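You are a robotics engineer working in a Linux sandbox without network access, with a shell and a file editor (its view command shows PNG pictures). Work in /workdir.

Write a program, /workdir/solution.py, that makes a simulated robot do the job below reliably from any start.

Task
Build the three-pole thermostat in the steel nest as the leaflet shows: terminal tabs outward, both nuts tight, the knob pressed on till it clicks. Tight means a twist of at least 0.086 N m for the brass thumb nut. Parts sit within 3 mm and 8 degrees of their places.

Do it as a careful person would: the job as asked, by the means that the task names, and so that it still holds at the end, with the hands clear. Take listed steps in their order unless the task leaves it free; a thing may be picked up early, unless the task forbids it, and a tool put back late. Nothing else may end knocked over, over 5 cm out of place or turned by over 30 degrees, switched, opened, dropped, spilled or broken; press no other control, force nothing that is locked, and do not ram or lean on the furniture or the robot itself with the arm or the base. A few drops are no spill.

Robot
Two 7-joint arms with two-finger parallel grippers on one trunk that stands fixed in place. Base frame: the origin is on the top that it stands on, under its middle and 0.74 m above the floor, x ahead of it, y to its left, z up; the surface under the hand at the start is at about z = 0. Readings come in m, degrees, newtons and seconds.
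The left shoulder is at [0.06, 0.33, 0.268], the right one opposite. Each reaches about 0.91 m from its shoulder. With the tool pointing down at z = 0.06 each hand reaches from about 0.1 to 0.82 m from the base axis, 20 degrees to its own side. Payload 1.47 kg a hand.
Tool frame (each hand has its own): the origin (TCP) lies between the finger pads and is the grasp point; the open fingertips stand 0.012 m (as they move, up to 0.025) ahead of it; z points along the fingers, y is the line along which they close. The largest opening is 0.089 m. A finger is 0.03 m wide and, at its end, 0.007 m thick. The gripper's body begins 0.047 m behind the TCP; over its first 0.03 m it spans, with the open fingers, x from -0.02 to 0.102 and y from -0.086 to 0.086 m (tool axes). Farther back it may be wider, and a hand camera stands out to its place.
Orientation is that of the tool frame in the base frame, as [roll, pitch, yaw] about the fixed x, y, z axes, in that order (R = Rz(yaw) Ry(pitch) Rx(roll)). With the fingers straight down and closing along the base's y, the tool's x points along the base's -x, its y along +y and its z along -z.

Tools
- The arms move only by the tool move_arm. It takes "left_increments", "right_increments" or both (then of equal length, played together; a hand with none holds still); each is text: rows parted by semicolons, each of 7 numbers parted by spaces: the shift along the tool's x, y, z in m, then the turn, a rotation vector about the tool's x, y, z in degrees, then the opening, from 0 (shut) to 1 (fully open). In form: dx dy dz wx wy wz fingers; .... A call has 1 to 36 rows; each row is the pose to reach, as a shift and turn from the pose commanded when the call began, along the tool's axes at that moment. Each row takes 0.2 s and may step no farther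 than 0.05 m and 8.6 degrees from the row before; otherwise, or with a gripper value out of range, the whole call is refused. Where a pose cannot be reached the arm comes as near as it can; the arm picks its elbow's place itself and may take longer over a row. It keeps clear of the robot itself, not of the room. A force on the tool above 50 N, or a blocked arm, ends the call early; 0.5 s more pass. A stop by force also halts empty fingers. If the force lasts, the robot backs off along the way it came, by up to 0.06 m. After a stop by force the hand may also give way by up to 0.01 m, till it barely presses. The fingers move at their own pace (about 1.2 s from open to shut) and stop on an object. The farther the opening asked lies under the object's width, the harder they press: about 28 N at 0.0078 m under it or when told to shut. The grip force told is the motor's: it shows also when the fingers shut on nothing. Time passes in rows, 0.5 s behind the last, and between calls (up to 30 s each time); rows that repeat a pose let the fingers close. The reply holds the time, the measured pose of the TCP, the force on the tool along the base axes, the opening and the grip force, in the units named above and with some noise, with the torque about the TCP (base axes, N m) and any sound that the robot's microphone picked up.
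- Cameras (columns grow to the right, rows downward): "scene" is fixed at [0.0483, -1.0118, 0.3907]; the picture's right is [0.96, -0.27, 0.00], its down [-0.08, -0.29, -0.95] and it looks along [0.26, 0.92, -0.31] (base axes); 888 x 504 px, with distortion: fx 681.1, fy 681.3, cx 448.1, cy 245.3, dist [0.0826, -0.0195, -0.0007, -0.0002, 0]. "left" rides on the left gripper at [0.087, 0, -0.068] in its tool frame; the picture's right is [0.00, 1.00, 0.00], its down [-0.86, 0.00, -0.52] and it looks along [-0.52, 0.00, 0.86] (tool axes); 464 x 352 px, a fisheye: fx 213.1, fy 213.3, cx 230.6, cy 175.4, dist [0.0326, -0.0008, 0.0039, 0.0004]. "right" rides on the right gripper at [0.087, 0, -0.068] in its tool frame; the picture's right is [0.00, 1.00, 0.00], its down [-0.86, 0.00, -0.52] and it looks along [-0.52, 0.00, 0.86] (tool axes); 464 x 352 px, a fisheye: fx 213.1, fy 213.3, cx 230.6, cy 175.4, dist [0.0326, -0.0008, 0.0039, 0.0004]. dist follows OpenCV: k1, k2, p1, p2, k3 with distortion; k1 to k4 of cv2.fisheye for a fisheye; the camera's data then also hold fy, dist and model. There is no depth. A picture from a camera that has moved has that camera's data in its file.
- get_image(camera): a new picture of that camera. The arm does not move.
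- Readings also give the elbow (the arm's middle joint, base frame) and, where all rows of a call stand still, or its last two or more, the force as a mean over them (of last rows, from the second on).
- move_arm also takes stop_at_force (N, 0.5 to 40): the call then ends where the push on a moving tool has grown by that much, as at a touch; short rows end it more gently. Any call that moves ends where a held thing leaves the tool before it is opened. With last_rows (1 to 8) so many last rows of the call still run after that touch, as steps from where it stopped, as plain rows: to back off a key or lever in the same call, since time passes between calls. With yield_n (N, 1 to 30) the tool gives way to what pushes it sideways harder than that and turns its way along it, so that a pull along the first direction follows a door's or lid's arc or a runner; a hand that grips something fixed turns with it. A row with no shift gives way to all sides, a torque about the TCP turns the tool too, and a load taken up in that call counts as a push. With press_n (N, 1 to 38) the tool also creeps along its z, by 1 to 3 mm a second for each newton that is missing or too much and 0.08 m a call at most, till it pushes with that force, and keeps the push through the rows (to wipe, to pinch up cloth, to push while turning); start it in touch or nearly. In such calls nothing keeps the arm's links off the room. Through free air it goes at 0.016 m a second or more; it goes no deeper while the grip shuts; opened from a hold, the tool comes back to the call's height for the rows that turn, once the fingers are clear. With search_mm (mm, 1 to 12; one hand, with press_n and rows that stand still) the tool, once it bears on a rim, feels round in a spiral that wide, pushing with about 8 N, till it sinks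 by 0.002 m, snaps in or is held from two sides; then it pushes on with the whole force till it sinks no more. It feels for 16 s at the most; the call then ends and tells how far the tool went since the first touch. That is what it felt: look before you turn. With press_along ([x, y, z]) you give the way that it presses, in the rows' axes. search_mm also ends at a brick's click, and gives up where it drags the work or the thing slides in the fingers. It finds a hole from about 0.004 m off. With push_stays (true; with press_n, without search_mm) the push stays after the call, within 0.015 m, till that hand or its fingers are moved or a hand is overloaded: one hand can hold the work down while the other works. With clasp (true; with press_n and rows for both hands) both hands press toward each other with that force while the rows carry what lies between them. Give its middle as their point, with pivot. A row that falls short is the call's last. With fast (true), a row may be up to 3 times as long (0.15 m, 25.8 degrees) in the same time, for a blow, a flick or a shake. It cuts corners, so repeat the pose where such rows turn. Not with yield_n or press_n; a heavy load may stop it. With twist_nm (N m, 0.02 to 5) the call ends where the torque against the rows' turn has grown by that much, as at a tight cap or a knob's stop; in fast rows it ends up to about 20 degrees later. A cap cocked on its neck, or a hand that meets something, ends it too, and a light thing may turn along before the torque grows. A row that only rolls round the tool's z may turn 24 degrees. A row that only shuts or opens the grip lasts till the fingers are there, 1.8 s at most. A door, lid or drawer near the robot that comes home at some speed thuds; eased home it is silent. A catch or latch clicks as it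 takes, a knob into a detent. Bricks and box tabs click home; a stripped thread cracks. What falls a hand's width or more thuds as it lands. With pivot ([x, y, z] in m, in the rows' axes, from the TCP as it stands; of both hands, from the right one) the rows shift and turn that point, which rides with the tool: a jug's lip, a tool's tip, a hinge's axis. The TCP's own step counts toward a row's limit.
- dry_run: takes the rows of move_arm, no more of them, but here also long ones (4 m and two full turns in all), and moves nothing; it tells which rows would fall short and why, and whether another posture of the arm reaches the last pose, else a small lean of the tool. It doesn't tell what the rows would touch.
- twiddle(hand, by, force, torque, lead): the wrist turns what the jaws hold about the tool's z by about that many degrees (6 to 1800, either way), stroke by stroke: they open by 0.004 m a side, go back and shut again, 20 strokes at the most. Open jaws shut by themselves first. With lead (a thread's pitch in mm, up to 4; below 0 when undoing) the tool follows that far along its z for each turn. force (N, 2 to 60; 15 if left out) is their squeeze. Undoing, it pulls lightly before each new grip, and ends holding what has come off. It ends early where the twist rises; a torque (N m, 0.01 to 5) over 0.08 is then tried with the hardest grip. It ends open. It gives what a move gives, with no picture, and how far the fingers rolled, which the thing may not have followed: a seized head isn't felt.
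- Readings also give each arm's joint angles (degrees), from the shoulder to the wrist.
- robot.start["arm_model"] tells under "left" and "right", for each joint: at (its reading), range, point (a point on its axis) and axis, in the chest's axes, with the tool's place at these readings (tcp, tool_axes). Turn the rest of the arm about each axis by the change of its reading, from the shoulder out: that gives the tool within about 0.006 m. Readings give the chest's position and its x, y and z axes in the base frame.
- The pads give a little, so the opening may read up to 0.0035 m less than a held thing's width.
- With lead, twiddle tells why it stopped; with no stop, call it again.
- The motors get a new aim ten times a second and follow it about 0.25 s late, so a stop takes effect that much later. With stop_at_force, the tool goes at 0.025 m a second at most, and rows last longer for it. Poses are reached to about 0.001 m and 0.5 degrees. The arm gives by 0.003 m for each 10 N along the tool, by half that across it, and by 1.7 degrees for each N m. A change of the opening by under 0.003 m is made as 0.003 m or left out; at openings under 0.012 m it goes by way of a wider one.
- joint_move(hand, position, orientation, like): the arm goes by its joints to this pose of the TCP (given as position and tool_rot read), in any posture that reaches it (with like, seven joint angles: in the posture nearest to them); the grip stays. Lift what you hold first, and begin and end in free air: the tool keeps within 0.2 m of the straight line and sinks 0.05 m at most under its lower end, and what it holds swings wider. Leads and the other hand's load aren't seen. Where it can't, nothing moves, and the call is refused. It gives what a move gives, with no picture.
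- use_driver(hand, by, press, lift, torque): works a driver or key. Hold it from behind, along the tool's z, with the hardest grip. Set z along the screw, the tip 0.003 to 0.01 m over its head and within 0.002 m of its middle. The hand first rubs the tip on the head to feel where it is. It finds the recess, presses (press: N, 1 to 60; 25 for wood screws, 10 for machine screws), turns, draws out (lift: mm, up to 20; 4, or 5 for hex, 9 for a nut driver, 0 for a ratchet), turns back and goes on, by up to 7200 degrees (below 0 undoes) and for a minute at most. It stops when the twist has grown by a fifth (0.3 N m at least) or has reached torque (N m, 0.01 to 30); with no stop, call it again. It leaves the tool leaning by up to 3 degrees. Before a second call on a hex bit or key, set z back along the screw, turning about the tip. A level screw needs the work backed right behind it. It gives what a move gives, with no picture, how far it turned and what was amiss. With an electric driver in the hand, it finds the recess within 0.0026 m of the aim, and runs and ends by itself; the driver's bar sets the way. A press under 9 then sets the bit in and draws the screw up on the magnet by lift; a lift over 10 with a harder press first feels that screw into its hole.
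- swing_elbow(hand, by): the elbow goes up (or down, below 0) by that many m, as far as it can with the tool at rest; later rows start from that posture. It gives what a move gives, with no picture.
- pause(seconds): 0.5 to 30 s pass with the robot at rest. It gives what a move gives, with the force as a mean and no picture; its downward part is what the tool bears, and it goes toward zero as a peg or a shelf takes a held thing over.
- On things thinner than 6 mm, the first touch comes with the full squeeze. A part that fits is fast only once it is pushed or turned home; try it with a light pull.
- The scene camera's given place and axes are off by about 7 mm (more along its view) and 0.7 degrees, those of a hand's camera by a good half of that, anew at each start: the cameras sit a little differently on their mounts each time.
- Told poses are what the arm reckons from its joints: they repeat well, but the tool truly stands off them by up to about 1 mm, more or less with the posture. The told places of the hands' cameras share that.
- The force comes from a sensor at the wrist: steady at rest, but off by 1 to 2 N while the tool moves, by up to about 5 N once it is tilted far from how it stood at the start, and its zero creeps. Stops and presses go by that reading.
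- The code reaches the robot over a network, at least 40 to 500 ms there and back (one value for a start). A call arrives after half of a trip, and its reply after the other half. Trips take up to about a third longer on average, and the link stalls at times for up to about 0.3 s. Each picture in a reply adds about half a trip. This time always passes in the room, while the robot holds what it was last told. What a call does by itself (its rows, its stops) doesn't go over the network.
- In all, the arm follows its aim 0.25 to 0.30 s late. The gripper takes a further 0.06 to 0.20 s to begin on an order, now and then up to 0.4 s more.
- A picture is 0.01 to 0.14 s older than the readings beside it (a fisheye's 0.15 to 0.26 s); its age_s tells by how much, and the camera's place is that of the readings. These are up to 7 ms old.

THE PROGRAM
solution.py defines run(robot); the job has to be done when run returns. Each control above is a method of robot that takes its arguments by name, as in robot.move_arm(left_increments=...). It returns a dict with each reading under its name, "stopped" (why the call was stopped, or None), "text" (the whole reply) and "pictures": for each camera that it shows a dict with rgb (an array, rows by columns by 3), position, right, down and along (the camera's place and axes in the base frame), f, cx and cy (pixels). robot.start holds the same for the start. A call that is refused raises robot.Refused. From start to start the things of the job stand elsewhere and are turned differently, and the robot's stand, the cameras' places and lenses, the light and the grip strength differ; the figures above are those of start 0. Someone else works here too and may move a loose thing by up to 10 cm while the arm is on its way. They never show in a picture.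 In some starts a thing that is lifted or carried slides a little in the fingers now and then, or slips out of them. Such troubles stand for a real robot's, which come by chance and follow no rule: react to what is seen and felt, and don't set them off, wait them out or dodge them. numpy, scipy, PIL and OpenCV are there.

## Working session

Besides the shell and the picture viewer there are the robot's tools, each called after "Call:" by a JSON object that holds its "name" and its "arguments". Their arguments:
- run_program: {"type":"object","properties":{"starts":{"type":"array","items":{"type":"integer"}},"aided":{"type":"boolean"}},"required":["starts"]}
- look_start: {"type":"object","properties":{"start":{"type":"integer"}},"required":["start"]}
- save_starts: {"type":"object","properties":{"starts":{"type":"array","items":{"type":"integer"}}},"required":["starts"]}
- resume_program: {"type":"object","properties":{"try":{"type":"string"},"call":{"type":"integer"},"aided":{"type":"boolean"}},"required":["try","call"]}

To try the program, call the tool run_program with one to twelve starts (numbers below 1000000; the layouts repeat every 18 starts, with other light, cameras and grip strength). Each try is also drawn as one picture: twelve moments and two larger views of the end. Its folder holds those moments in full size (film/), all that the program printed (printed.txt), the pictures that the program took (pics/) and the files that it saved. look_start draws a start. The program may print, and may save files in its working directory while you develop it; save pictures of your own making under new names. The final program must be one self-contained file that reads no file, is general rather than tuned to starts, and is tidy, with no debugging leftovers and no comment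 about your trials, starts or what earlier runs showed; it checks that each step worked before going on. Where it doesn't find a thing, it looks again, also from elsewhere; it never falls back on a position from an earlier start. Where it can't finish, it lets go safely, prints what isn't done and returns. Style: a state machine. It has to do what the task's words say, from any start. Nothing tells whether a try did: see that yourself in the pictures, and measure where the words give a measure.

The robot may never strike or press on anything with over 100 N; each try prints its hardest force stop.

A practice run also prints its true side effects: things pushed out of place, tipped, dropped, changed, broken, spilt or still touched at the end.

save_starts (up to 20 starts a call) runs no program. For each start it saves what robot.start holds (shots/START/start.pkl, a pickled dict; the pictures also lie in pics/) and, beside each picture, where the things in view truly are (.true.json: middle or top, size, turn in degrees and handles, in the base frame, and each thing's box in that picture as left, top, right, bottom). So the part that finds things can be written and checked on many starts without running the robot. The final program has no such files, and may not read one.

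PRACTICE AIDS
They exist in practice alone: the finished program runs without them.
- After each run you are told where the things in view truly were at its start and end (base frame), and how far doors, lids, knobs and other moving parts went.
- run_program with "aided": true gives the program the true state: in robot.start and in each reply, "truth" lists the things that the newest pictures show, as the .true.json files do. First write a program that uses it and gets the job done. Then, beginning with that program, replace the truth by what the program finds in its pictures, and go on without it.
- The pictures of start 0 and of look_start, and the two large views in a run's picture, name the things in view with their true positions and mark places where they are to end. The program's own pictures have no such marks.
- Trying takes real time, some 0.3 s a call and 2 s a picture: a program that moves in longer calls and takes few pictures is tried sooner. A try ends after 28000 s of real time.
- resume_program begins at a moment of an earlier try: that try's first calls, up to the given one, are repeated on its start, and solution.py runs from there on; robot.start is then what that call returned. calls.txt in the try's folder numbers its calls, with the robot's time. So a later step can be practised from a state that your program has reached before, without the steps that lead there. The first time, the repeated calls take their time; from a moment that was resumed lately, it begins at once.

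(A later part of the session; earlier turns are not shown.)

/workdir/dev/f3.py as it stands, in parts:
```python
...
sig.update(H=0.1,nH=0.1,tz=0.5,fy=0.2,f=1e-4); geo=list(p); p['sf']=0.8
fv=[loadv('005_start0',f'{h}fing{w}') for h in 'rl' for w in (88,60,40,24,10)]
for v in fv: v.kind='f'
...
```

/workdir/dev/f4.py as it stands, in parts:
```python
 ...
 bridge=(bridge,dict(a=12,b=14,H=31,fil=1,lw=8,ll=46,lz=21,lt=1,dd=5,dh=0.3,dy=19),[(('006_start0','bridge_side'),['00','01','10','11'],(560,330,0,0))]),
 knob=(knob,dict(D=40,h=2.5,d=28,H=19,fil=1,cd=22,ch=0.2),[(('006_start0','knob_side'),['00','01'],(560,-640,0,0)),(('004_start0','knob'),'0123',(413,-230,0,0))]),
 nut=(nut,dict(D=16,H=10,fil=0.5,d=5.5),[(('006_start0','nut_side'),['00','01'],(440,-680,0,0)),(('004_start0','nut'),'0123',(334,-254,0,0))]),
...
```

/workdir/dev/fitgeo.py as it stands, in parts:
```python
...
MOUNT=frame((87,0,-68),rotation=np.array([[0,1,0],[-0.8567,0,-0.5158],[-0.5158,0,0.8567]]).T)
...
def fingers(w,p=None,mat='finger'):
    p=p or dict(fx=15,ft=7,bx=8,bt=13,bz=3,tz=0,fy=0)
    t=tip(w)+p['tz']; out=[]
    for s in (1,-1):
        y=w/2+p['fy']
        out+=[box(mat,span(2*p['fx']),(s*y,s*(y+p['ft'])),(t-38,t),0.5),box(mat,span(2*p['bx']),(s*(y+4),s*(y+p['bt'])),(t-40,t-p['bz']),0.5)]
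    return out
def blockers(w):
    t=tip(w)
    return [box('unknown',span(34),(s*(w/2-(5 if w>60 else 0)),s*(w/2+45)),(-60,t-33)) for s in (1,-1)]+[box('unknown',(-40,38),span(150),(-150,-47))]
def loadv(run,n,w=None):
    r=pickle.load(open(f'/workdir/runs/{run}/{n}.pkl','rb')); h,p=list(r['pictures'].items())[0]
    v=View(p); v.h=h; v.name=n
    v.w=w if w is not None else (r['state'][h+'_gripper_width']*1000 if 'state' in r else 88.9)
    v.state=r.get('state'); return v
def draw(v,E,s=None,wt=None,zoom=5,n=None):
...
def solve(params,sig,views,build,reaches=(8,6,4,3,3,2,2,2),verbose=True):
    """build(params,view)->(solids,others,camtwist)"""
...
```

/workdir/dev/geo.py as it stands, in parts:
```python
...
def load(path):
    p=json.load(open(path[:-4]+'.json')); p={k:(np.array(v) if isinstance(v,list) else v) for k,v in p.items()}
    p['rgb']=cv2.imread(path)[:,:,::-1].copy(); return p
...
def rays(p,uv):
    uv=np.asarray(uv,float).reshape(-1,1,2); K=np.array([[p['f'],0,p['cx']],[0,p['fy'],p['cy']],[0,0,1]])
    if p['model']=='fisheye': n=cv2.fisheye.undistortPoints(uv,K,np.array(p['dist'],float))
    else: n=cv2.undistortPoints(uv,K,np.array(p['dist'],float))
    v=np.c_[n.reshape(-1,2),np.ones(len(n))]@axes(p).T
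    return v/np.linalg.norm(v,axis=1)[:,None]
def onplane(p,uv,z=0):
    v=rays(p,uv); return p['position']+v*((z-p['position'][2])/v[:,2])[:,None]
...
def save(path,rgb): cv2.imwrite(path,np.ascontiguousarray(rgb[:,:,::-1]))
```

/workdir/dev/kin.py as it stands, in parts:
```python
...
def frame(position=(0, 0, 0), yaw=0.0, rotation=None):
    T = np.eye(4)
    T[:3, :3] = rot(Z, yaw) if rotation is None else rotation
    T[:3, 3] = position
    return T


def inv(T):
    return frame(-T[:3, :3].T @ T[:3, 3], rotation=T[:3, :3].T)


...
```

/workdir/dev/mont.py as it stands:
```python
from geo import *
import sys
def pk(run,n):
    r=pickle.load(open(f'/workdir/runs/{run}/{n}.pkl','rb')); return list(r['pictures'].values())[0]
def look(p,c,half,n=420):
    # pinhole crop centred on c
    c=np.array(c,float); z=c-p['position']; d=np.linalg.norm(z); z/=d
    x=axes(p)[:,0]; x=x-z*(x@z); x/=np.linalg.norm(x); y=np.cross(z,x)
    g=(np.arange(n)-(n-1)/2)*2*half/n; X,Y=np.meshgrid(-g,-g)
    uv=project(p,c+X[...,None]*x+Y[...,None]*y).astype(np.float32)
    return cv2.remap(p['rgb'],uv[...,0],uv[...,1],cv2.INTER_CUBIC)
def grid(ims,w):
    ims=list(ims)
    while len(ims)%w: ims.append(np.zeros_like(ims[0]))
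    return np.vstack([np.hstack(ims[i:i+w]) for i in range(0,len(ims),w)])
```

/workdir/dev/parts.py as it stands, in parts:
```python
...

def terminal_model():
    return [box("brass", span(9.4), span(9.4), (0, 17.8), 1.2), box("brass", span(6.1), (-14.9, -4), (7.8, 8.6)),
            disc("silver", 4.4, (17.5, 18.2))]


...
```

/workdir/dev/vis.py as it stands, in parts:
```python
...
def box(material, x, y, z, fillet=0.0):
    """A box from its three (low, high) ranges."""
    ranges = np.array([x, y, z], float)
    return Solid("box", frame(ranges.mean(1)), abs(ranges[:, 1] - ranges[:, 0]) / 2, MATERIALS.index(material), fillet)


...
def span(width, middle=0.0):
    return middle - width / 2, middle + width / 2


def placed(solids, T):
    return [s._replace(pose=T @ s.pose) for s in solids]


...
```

```bash
cd /workdir/dev; cat > /tmp/m7.py <<'E'
import sys; sys.path.insert(0,'/workdir/dev')
from geo import *
p=load('/workdir/shots/0/pics/000_scene.png')
for uv in [(578,52),(880,11),(582,200),(880,318)]:
    v=rays(p,uv)[0]; print(uv,(p['position']+v*(0.78-p['position'][0])/v[0]).round(3))
ims=[cv2.imread(f'/workdir/shots/{n}/pics/000_scene.png') for n in (3,5,10,2)]
cv2.imwrite('/tmp/a.png',np.vstack([np.hstack(ims[:2]),np.hstack(ims[2:])]))
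E
python /tmp/m7.py
```

```text
(578, 52) [0.78  0.487 0.33 ]
(880, 11) [ 0.78  -0.302  0.399]
(582, 200) [ 0.78   0.419 -0.003]
(880, 318) [ 0.78  -0.387  0.039]
```

View /tmp/a.png

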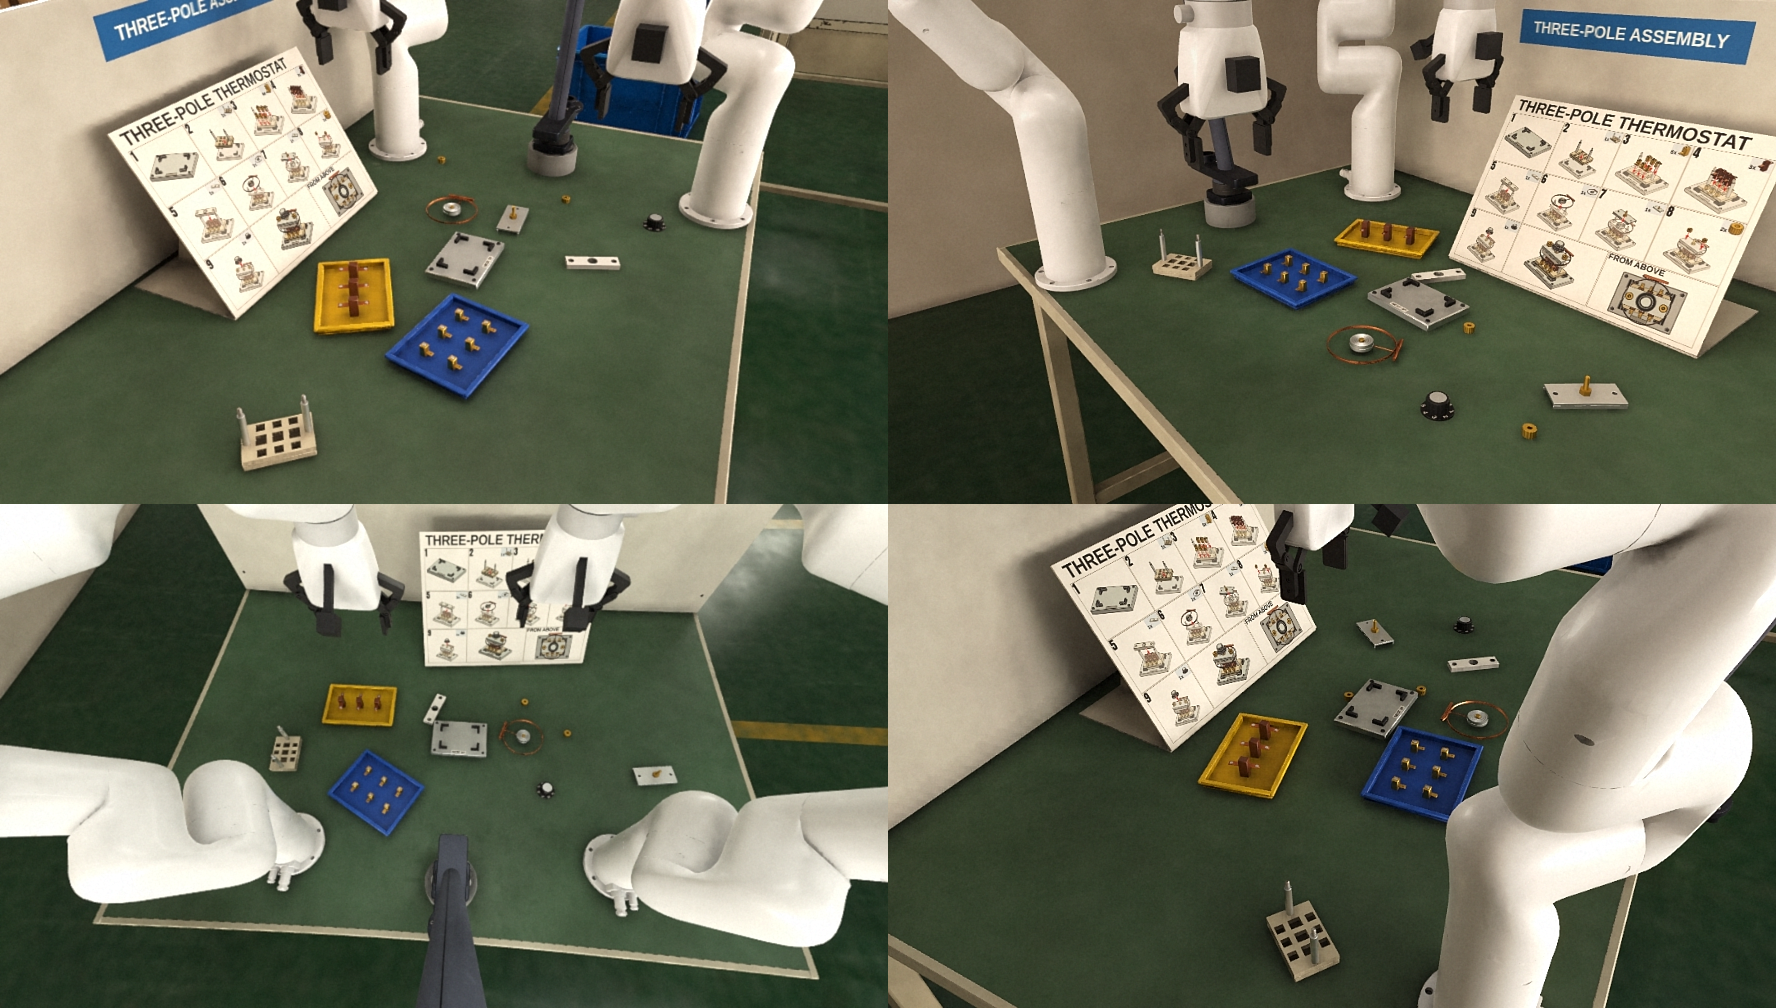

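```bash
cd /workdir/dev; cat > /tmp/m7.py <<'E'
import sys; sys.path.insert(0,'/workdir/dev')
from geo import *
p=load('/workdir/shots/5/pics/000_scene.png')
print('wall foot',onplane(p,[(2,318),(100,296)],-0.74).round(2),'bench corner',onplane(p,[(110,250)],0).round(3),'board foot',onplane(p,[(520,188),(885,300)],0).round(3))
for name,uv in [('leaflet bl',(563,257)),('leaflet br',(812,356))]: print(name,onplane(p,[uv],0).round(3))
p=load('/workdir/shots/3/pics/000_scene.png')
print('board foot',onplane(p,[(2,374),(170,255)],0).round(3),'leaflet',onplane(p,[(235,318),(377,193)],0).round(3),'pole',onplane(p,[(550,177)],0).round(3))
v=rays(p,(5,10))[0]; print((p['position']+v*(-0.48-p['position'][1])/v[1]).round(3))
p=load('/workdir/shots/0/pics/000_scene.png')
print('wall foot 0',onplane(p,[(2,308),(130,290)],-0.74).round(2), onplane(p,[(582,203),(885,316)],0).round(3))
for uv in [(585,44),(760,16),(840,4)]:
    v=rays(p,uv)[0]; print(uv,(p['position']+v*(0.78-p['position'][0])/v[0]).round(3))
E
python /tmp/m7.py; python -c "
import cv2
a=cv2.imread('/workdir/shots/0/pics/000_scene.png')[:220,540:]; b=cv2.imread('/workdir/shots/6/pics/000_scene.png')[:220,540:]
cv2.imwrite('/tmp/a.png',cv2.resize(cv2.hconcat([a,b]),None,fx=1.5,fy=1.5))"
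```

```text
wall foot [[-1.61 -0.52 -0.74]
 [-1.58 -0.21 -0.74]] bench corner [[-0.137 -0.406  0.   ]] board foot [[ 0.061  0.426  0.   ]
 [ 0.806  0.478 -0.   ]]
leaflet bl [[0.392 0.214 0.   ]]
leaflet br [[ 0.817  0.233 -0.   ]]
board foot [[ 0.857 -0.491  0.   ]
 [ 0.554 -0.49   0.   ]] leaflet [[ 0.65  -0.286  0.   ]
 [ 0.227 -0.272  0.   ]] pole [[0.03  0.025 0.   ]]
[ 0.689 -0.48   0.426]
wall foot 0 [[-1.    2.06 -0.74]
 [-0.54  2.13 -0.74]] [[ 0.762  0.382  0.   ]
 [ 0.873 -0.314  0.   ]]
(585, 44) [0.78  0.455 0.348]
(760, 16) [ 0.78  -0.099  0.398]
(840, 4) [ 0.78  -0.241  0.409]
```

View /tmp/a.png

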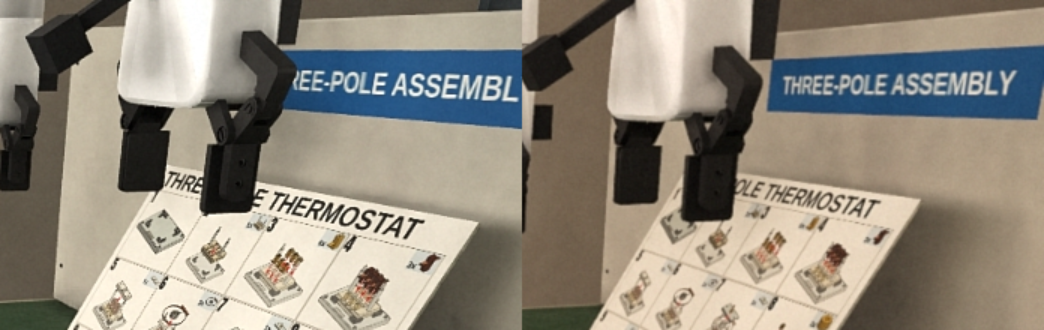

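```bash
cd /workdir/dev; cat > f5.py <<'E'
from fitgeo import *
import sys
from mont import grid,save
CAL=dict(left=np.array((3.24,0.67,6.53,-0.25,0.03,0.03)),right=np.array((0.73,-1.69,-0.99,0.02,-0.01,-0.09)))
ims=[]
for mat,pre,held,pose,L,W in (('blue','term','terminal',(208.5,27,0,-102),175,135),('yellow','brid','bridge',(425,25,0,-63),168,105)):
    p=dict(L=L,W=W,H=13,t=5,fil=1.5); sig={k:6 for k in p}; sig['fil']=0.5
    for k,x in zip('xyzc',pose): p['o'+k]=x; sig['o'+k]=dict(x=5,y=5,z=0.1,c=3)[k]
    views=[loadv('004_start0',f'{pre}{k}') for k in range(4)]+[loadv('005_start0',held+'_pre'),loadv('005_start0','knob_show2')]
    def build(p,v):
        tool=v.told@inv(MOUNT); v.fingers=placed(fingers(v.w)+blockers(v.w),tool)
        return placed([box(mat,span(p['L']),span(p['W']),(0,p['H']),p['fil'])],frame([p['o'+k] for k in 'xyz'],p['oc'])),[],CAL[v.h]
    out=solve(p,sig,views,build,(20,16,12,10,8,6,4,3,2))
    ims+=[draw(v,*o,n=400) for v,o in zip(views,out) if len(o[1])][:4]
save('/tmp/a.png',grid(ims,4))
E
python f5.py
```

```text
L=170.02(0.38) W=129.38(0.15) H=22.20(0.22) t=5.00(6.00) fil=2.09(0.42) ox=206.49(0.05) oy=26.30(0.19) oz=0.06(0.10) oc=-102.71(0.02)
  res 0.47/295 0.28/498 0.37/339 0.62/440 0.64/266 0.59/185
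L=168.76(0.06) W=114.10(0.08) H=14.01(0.17) t=5.00(6.00) fil=1.88(0.25) ox=424.52(0.02) oy=25.14(0.02) oz=-0.02(0.10) oc=-62.19(0.02)
  res 0.24/332 0.26/404 0.25/333 0.32/381 0.31/307 0.36/204
```

View /tmp/a.png

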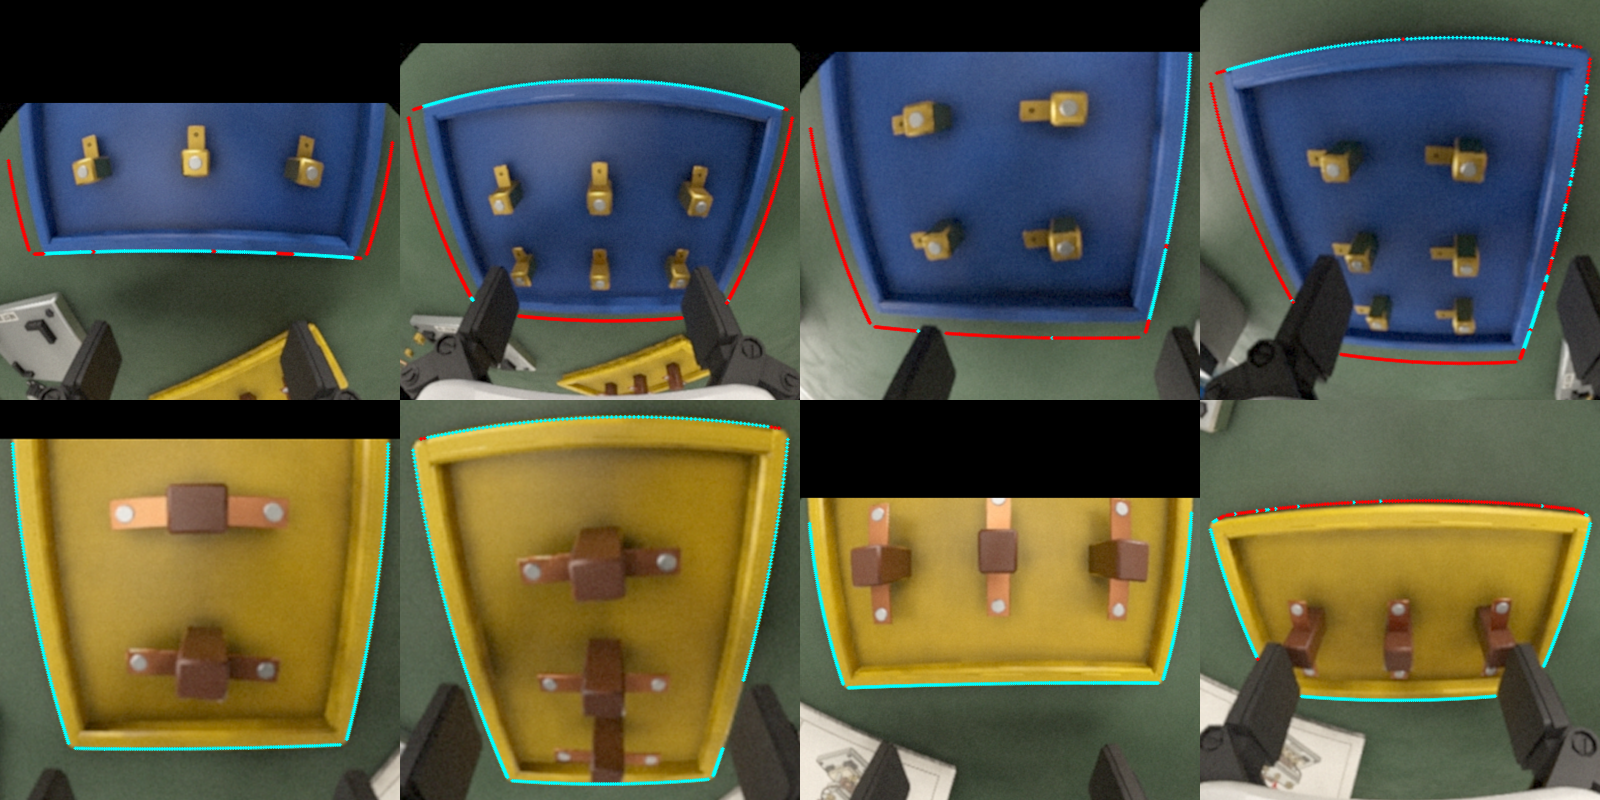

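```bash
cd /workdir; ls; ls dev; wc -l dev/*.py; cat dev/kin.py
```

```text
dev
pics
runs
shots
solution.py
start0
arm.py
base.py
base2.py
build.py
cal0.pkl
dbg.py
exp1.py
exp2.py
exph.py
f1.py
f2.py
f3.py
f4.py
f5.py
find.py
fitgeo.py
geo.py
kin.py
mont.py
nest.pkl
old
parts.py
truth.py
vis.py
   78 dev/arm.py
   27 dev/base.py
   40 dev/base2.py
   13 dev/build.py
   19 dev/dbg.py
  120 dev/exp1.py
   24 dev/exp2.py
   48 dev/exph.py
   31 dev/f1.py
   38 dev/f2.py
   49 dev/f3.py
   43 dev/f4.py
   15 dev/f5.py
   67 dev/find.py
   81 dev/fitgeo.py
   38 dev/geo.py
  135 dev/kin.py
   15 dev/mont.py
   85 dev/parts.py
   15 dev/truth.py
  264 dev/vis.py
 1245 total
import numpy as np
from scipy.spatial.transform import Rotation

X, Y, Z = np.eye(3)


def unit(v):
    return v / (np.linalg.norm(v, axis=-1, keepdims=True) + 1e-12)


def dot(a, b):
    return np.sum(a * b, axis=-1)


def wrap(degrees, period=360.0):
    return (degrees + period / 2) % period - period / 2


def rot(axis, degrees):
    """Rotation matrices about one axis, for one angle or an array of them."""
    k = np.cross(np.eye(3), axis)
    a = np.radians(degrees)[..., None, None]
    return np.eye(3) + np.sin(a) * k + (1 - np.cos(a)) * (k @ k)


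def angle_about(axis, start, end):
    return np.degrees(np.arctan2(dot(np.cross(start, end), axis), dot(start, end)))


def frame(position=(0, 0, 0), yaw=0.0, rotation=None):
    T = np.eye(4)
    T[:3, :3] = rot(Z, yaw) if rotation is None else rotation
    T[:3, 3] = position
    return T


def inv(T):
    return frame(-T[:3, :3].T @ T[:3, 3], rotation=T[:3, :3].T)


def apply(T, points):
    return np.asarray(points, float) @ T[:3, :3].T + T[:3, 3]


def from_twist(v):
    return frame(v[:3], rotation=Rotation.from_rotvec(v[3:], degrees=True).as_matrix())


def to_twist(T):
    return np.r_[T[:3, 3], Rotation.from_matrix(T[:3, :3]).as_rotvec(degrees=True)]


def yaw_of(T):
    return np.degrees(np.arctan2(T[1, 0] - T[0, 1], T[0, 0] + T[1, 1]))


def tilt_of(T):
    return np.degrees(np.arccos(np.clip(T[2, 2], -1, 1)))


def raised(T, height):
    return frame((0, 0, height)) @ T


def pointing_down(position, yaw, lean=0.0):
    """Tool pose with the camera on the side 'yaw'; a lean swings the fingertips to that side."""
    return frame(position, rotation=rot(Z, yaw) @ rot(X, 180.0) @ rot(Y, lean))


class Chain:
    """Forward and inverse kinematics of one arm."""

    def __init__(self, model, chest):
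        self.limits = np.array(model["range"], float)
        self.axes = np.array(model["axis"], float)
        self.points = np.array(model["point"], float) * 1000 + chest
        self.tool = frame(np.array(model["tcp"]) * 1000 + chest, rotation=np.array(model["tool_axes"]).T)
        links = self.links(-np.array(model["at"], float))
        self.axes = np.round([T[:3, :3] @ a for T, a in zip(links, self.axes)])
        self.points = np.array([apply(T, p) for T, p in zip(links, self.points)])
        self.tool = links[6] @ self.tool
        self.tool[:3, :3] = np.round(self.tool[:3, :3])
        self.shoulder = self.points[0]

    def links(self, q):
        """The motion of each link for joint angles q (one set or many)."""
        q = np.asarray(q, float)
        T, result = np.eye(4), []
        for j in range(7):
            step = np.zeros(q.shape[:-1] + (4, 4))
            step[..., :3, :3] = rot(self.axes[j], q[..., j])
            step[..., :3, 3] = self.points[j] - step[..., :3, :3] @ self.points[j]
            step[..., 3, 3] = 1
            T = T @ step
            result.append(T)
        return result

    def forward(self, q):
        return self.links(q)[6] @ self.tool

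    def postures(self, T, rolls):
        """All joint sets that reach T with the last joint at one of the given angles."""
        a, S, E, W, F = self.axes, self.shoulder, self.points[3], self.points[4], self.points[6]
        G = T @ inv(self.tool)
        back = rot(a[6], -rolls)
        R6 = G[:3, :3] @ back
        reach = apply(G, F + back @ (W - F)) - S
        u, v = S - E, W - E
        cos_bend = (u @ u + v @ v - dot(reach, reach)) / (2 * np.linalg.norm(u) * np.linalg.norm(v))
        bend = np.degrees(np.arccos(np.clip(cos_bend, -1, 1)))
        folded = angle_about(a[3], u, v)
        q4 = np.sign(angle_about(a[3], u, rot(a[3], 90.0) @ v)) * bend - folded
        q4 = wrap(q4 - 90) + 90
        R4 = rot(a[3], q4)
        e1 = unit(R4 @ v - u)
        e3 = np.cross(e1, a[3])
        forearm, pitch_axis, g1 = R4 @ a[4], R6 @ a[5], unit(reach)
        across = pitch_axis - dot(pitch_axis, g1)[:, None] * g1
        cos_swivel = -dot(forearm, e1) * dot(g1, pitch_axis) / (dot(forearm, e3) * np.linalg.norm(across, axis=1) + 1e-9)
        valid = (abs(cos_bend) < 1) & (abs(cos_swivel) < 1)
        sin_swivel = np.sqrt(np.clip(1 - cos_swivel ** 2, 0, 1))
        found = []
        for side in (1, -1):
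            g3 = cos_swivel[:, None] * unit(across) + side * sin_swivel[:, None] * np.cross(g1, unit(across))
            Rs = np.stack([g1, np.cross(g3, g1), g3], -1) @ np.stack([e1, np.cross(e3, e1), e3], -2)
            M = np.swapaxes(Rs @ R4, 1, 2) @ R6
            q5 = angle_about(a[4], a[5], M @ a[5])
            q6 = -angle_about(a[5], a[4], a[4] @ M)
            for flip in (1, -1):
                q1 = np.degrees(np.arctan2(flip * Rs[:, 1, 2], flip * Rs[:, 0, 2])) * a[0, 2]
                q2 = flip * np.degrees(np.arccos(np.clip(Rs[:, 2, 2], -1, 1))) * a[1, 1]
                q3 = np.degrees(np.arctan2(flip * Rs[:, 2, 1], -flip * Rs[:, 2, 0])) * a[2, 2]
                found.append(np.stack([q1, q2, q3, q4, q5, q6, rolls], -1)[valid])
        q = np.concatenate(found)
        return q[np.all((q > self.limits[:, 0] + 3) & (q < self.limits[:, 1] - 3), axis=1)]
```

```bash
cd /workdir/dev; cat vis.py
```

```text
from kin import *
import cv2
from collections import namedtuple

# Each material against the bench mat: log lightness, log red/green, log blue/green, then the spread of each.
TINTS = {
    "mat": (-0.05, 0.00, 0.00, 0.35, 0.05, 0.07), "blue": (0.05, -0.15, 0.88, 0.40, 0.15, 0.15),
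    "yellow": (0.15, 0.48, -1.10, 0.30, 0.05, 0.35), "steel": (0.90, 0.21, 0.22, 0.30, 0.05, 0.07),
    "ceramic": (0.85, 0.28, 0.12, 0.25, 0.035, 0.04), "silver": (1.00, 0.26, 0.15, 0.30, 0.08, 0.11),
    "brass": (0.50, 0.37, -0.35, 0.40, 0.07, 0.26), "copper": (0.25, 0.66, -0.20, 0.40, 0.14, 0.20),
    "brown": (-0.25, 0.70, -0.25, 0.40, 0.12, 0.35), "black": (-0.80, 0.21, 0.18, 0.45, 0.08, 0.09),
    "finger": (-0.80, 0.21, 0.18, 0.45, 0.08, 0.09), "hole": (-0.60, 0.28, 0.00, 0.60, 0.14, 0.30),
    "unknown": (0.0, 0.0, 0.0, 9.0, 9.0, 9.0),
}
MATERIALS = list(TINTS)
MAT, UNKNOWN = MATERIALS.index("mat"), MATERIALS.index("unknown")
TINT_MEAN, TINT_SPREAD = np.hsplit(np.array(list(TINTS.values()), np.float32), 2)
TO_TINT = np.array([[1 / 3, 1 / 3, 1 / 3], [1, -1, 0], [0, -1, 1]], np.float32)
PALETTE = np.exp(TINT_MEAN @ np.linalg.inv(TO_TINT).T) * (66, 78, 57)

Solid = namedtuple("Solid", "shape pose half material fillet")


def box(material, x, y, z, fillet=0.0):
    """A box from its three (low, high) ranges."""
    ranges = np.array([x, y, z], float)
    return Solid("box", frame(ranges.mean(1)), abs(ranges[:, 1] - ranges[:, 0]) / 2, MATERIALS.index(material), fillet)


def rod(material, diameter, start, end, fillet=0.0):
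    start, end = np.array(start, float), np.array(end, float)
    turn = Rotation.align_vectors([unit(end - start)], [Z])[0].as_matrix()
    half = np.array([diameter, diameter, np.linalg.norm(end - start)]) / 2
    return Solid("rod", frame((start + end) / 2, rotation=turn), half, MATERIALS.index(material), fillet)


def disc(material, diameter, z, x=0.0, y=0.0, fillet=0.0):
    half = np.array([diameter, diameter, z[1] - z[0]]) / 2
    return Solid("rod", frame((x, y, (z[0] + z[1]) / 2)), half, MATERIALS.index(material), fillet)


def ring(material, diameter, wire, centre):
    half = np.array([diameter + wire, diameter + wire, wire]) / 2
    return Solid("ring", frame(centre), half, MATERIALS.index(material), wire / 2)


def span(width, middle=0.0):
    return middle - width / 2, middle + width / 2


def placed(solids, T):
    return [s._replace(pose=T @ s.pose) for s in solids]


def distance_to(solid, eye, rays):
    """How far each ray from the eye goes to the solid; infinite where it misses."""
    R, h = solid.pose[:3, :3], solid.half
    o, d = (eye - solid.pose[:3, 3]) @ R, rays @ R + 1e-12
    if solid.shape == "ring":
        far = -o[2] / d[:, 2]
        radial = unit((o + far[:, None] * d) * (1, 1, 0))
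        normal = unit(np.cross(np.cross(Z, radial), d))
        miss = abs(dot(radial * (h[0] - h[2]) - o, normal))
        return np.where((miss < h[2]) & (far > 0), far - h[2], np.inf)
    a, b = (-h - o) / d, (h - o) / d
    near, far = np.minimum(a, b), np.maximum(a, b)
    if solid.shape == "rod":
        flat = dot(d[:, :2], d[:, :2])
        middle = -(d[:, :2] @ o[:2]) / flat
        square = middle ** 2 - (o[:2] @ o[:2] - h[0] ** 2) / flat
        root = np.where(square > 0, np.sqrt(abs(square)), -np.inf)
        near[:, 0], far[:, 0] = middle - root, middle + root
    near, far = near.max(1), far.min(1)
    return np.where((near < far) & (near > 0), near, np.inf)


def cast(solids, eye, rays):
    """Distance, material and solid number of what each ray meets first (the bench top if nothing else)."""
    depth = np.where(rays[:, 2] < -1e-3, (-3.0 - eye[2]) / np.minimum(rays[:, 2], -1e-3), 1e5)
    material = np.where(depth < 1500, MAT, UNKNOWN)
    number = np.full(len(rays), -1)
    for i, solid in enumerate(solids):
        to_middle = solid.pose[:3, 3] - eye
        chosen = np.flatnonzero((rays @ to_middle) ** 2 > to_middle @ to_middle - solid.half @ solid.half)
        if len(chosen):
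            d = distance_to(solid, eye, rays[chosen])
            nearer = d < depth[chosen]
            chosen = chosen[nearer]
            depth[chosen], material[chosen], number[chosen] = d[nearer], solid.material, i
    return depth, material, number


def silhouette(solid, eye, spacing):
    """Points of the solid's outline as seen from the eye, and their outward normals."""
    R = solid.pose[:3, :3]
    o, h = (eye - solid.pose[:3, 3]) @ R, np.maximum(solid.half - solid.fillet, 0)

    def along(half):
        n = max(1, int(round(2 * half / spacing)))
        return ((np.arange(n) + 0.5) / n * 2 - 1)[:, None] * half

    pieces = []
    if solid.shape == "box":
        for k in range(3):
            i, j, e = (k + 1) % 3, (k + 2) % 3, np.eye(3)
            for si in (1, -1):
                for sj in (1, -1):
                    if (si * o[i] > h[i]) != (sj * o[j] > h[j]) and h[k] > 0.3:
                        points = si * h[i] * e[i] + sj * h[j] * e[j] + along(h[k]) * e[k]
                        pieces.append((points, e[k], si * e[i] + sj * e[j]))
    else:
        angles = along(np.pi * h[0])[:, 0] / h[0]
        radial = np.stack([np.cos(angles), np.sin(angles), 0 * angles], -1)
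        for side in (1, -1):
            if solid.shape == "ring":
                tangents = np.cross(Z, radial)
                pieces.append((radial * h[0], tangents, side * np.cross(tangents, radial * h[0] - o)))
                continue
            rim = radial[(side * o[2] > h[2]) != (radial @ o > h[0])]
            pieces.append((rim * h[0] + side * h[2] * Z, np.cross(Z, rim), rim + side * Z))
            if np.hypot(o[0], o[1]) > 1.2 * h[0] and h[2] > 0.3:
                angle = np.arctan2(o[1], o[0]) + side * np.arccos(h[0] / np.hypot(o[0], o[1]))
                out = np.array([np.cos(angle), np.sin(angle), 0])
                pieces.append((out * h[0] + along(h[2]) * Z, Z, out))
    points, normals = [np.zeros((0, 3))], [np.zeros((0, 3))]
    for p, tangent, outward in pieces:
        n = unit(np.cross(tangent, p - o))
        n *= np.sign(dot(n, outward))[:, None]
        points.append(p + solid.fillet * n)
        normals.append(n)
    return apply(solid.pose, np.concatenate(points)), np.concatenate(normals) @ R.T


class View:
    """A picture with its camera's lens and pose."""

    def __init__(self, picture):
        self.rgb = np.asarray(picture["rgb"], np.float32)
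        self.focal = np.array([picture["f"], picture.get("fy", picture["f"])], float)
        self.centre = np.array([picture["cx"], picture["cy"]], float)
        self.fisheye = picture.get("model") == "fisheye"
        self.dist = np.r_[np.array(picture.get("dist", []), float), np.zeros(5)]
        u, _, vt = np.linalg.svd(np.array([picture["right"], picture["down"], picture["along"]], float).T)
        self.pose = frame(np.array(picture["position"], float) * 1000, rotation=u @ vt)
        self.tool = self.likeness = None
        self.fingers = []

    @property
    def eye(self):
        return self.pose[:3, 3]

    def project(self, points):
        """Pixels of the points, and which of them lie in the picture."""
        q, d = (points - self.eye) @ self.pose[:3, :3], self.dist
        radius = np.hypot(q[..., 0], q[..., 1]) + 1e-9
        angle = np.arctan2(radius, q[..., 2])
        if self.fisheye:
            t = angle ** 2
            plane = q[..., :2] * (angle * (1 + t * (d[0] + t * (d[1] + t * (d[2] + t * d[3])))) / radius)[..., None]
        else:
            x, y = q[..., 0] / np.maximum(q[..., 2], 1), q[..., 1] / np.maximum(q[..., 2], 1)
            t = x * x + y * y
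            k = 1 + t * (d[0] + t * (d[1] + t * d[4]))
            plane = np.stack([x * k + 2 * d[2] * x * y + d[3] * (t + 2 * x * x),
                              y * k + d[2] * (t + 2 * y * y) + 2 * d[3] * x * y], -1)
        pixels = plane * self.focal + self.centre
        inside = np.all((pixels > 1) & (pixels < np.array(self.rgb.shape[1::-1]) - 2), axis=-1)
        return pixels, inside & (angle < (1.05 if self.fisheye else 0.8))

    def sample(self, points):
        """Colours at a two-dimensional array of points, and which of them lie in the picture."""
        pixels, inside = self.project(points)
        return cv2.remap(self.rgb, pixels.astype(np.float32), None, cv2.INTER_LINEAR), inside


Edges = namedtuple("Edges", "point normal pixel step solid")


def visible_edges(view, solids, others=(), spacing=2.0):
    """Outline points of the solids that the view shows between two unlike materials."""
    eye, scene = view.eye, list(solids) + list(others) + view.fingers
    pixel = np.linalg.norm(solids[0].pose[:3, 3] - eye) / view.focal[0]
    pieces = [silhouette(s, eye, spacing * pixel) for s in solids]
    point, normal = (np.concatenate([p[k] for p in pieces]) for k in (0, 1))
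    number = np.concatenate([np.full(len(p[0]), i) for i, p in enumerate(pieces)])
    own = np.array([s.material for s in solids])[number]
    slack = np.array([0.42 * s.fillet * (s.shape != "ring") for s in solids])[number]
    size = np.linalg.norm(point - eye, axis=1) / view.focal[0]
    offsets = np.stack([-1.5 * size, -0.4 * size, 0.4 * size + slack, 2.0 * size + slack])
    probes = point + offsets[..., None] * normal
    depth, material, _ = (a.reshape(4, -1) for a in cast(scene, eye, unit(probes - eye).reshape(-1, 3)))
    reach = size * view.focal[0]
    keep = (material[0] == own) & (material[1] == own) & (material[2] == material[3]) & (material[2] != own)
    keep &= (depth[2] > reach - 2.5 - 3 * size) & (depth[1] < reach + 6) & (material[2] != UNKNOWN) & (own != UNKNOWN)
    keep &= view.project(probes[3])[1] & view.project(probes[0])[1]
    step = PALETTE[material[2]] - PALETTE[own]
    keep &= np.linalg.norm(step, axis=1) > 20
    return Edges(point[keep], normal[keep], size[keep], step[keep], number[keep])


def measure(view, edges, reach):
    """For each edge point: how many pixels outward the picture has that edge, and how clearly."""
    if not len(edges.point):
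        return np.zeros(0), np.zeros(0)
    offsets = np.arange(-reach - 3, reach + 3.1, 0.5)
    line = edges.point[:, None] + offsets[:, None] * (edges.normal * edges.pixel[:, None])[:, None]
    sideways = (np.cross(edges.normal, unit(edges.point - view.eye)) * edges.pixel[:, None])[:, None]
    profile = sum(view.sample(line + k * sideways)[0] for k in (-1, 0, 1)) / 3
    x = np.arange(-4, 5) * 0.5
    kernel = x * np.exp(-x ** 2 / (2 * 0.7 ** 2))
    kernel = (kernel / (kernel @ x))[None].astype(np.float32)
    slope = cv2.filter2D(profile, -1, kernel)[:, 5:-5]
    sharp = np.linalg.norm(cv2.filter2D((profile / 255) ** 1.6, -1, kernel)[:, 5:-5], axis=-1)
    offsets, level = offsets[5:-5], profile[:, 5:-5].mean(-1)
    strength = np.linalg.norm(slope, axis=-1)
    agreement = dot(unit(stretch_hue(slope)), unit(stretch_hue(edges.step))[:, None])
    clarity = strength / (8 + 0.08 * level) * np.clip(0.6 + 0.8 * agreement, 0, 1)
    score = np.sqrt(clarity) * np.exp(-0.5 * (offsets / (0.8 * reach)) ** 2)
    peak = (strength[:, 1:-1] >= strength[:, :-2]) & (strength[:, 1:-1] > strength[:, 2:])
    rows, best = np.arange(len(score)), 1 + np.argmax(score[:, 1:-1] * peak, axis=1)
    weight = np.clip(clarity[rows, best] - 0.2, 0, 1) * peak[rows, best - 1]
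    near = np.clip(best[:, None] + np.arange(-1, 2), 1, len(offsets) - 2)
    best = near[rows, np.argmax(sharp[rows[:, None], near], axis=1)]
    left, middle, right = (sharp[rows, best + k] for k in (-1, 0, 1))
    shift = np.clip(0.5 * (left - right) / np.minimum(left - 2 * middle + right, -1e-9), -1, 1)
    return offsets[best] + 0.5 * shift, weight


def stretch_hue(colours):
    return 3 * colours - 2 * colours.mean(-1, keepdims=True)


Fit = namedtuple("Fit", "pose quality count")


def leverage(edges, about):
    """How many pixels each edge point moves for a twist (mm, degrees) in the frame 'about'."""
    normal, arm = edges.normal @ about[:3, :3], apply(inv(about), edges.point)
    return np.hstack([normal, np.radians(np.cross(arm, normal))]) / edges.pixel[:, None]


def robust_step(lever, offset, weight, slack, so_far, scale):
    """The step that best explains the offsets, held toward the start by the slack of each unknown."""
    stiffness, step = 1 / np.square(slack), np.zeros(len(slack))
    for _ in range(8):
        w = weight / (1 + ((offset - lever @ step) / scale) ** 2) / 0.5
        step = np.linalg.solve(lever.T @ (lever * w[:, None]) + np.diag(stiffness),
                               lever.T @ (w * offset) - stiffness * so_far)
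    return step


def fit(views, solids, pose, slack, others=(), about=None, reaches=(9, 6, 4, 3, 2, 2)):
    """Move a model, by a twist in the frame 'about', till its outline lies on the pictures' edges."""
    about = frame(pose[:3, 3]) if about is None else about
    local, twist = inv(about) @ pose, np.zeros(6)
    for reach in reaches:
        moved = about @ from_twist(twist)
        edges = [visible_edges(view, placed(solids, moved @ local), others) for view in views]
        offset, weight = np.hstack([measure(view, e, reach) for view, e in zip(views, edges)])
        lever = np.vstack([leverage(e, moved) for e in edges])
        step = robust_step(lever, offset, weight, slack, twist, 0.25 * reach)
        twist += step
    matched = (weight > 0.1) & (abs(offset - lever @ step) < 1.0)
    return Fit(about @ from_twist(twist) @ local, matched.sum() / max(len(matched), 1), matched.sum())
```

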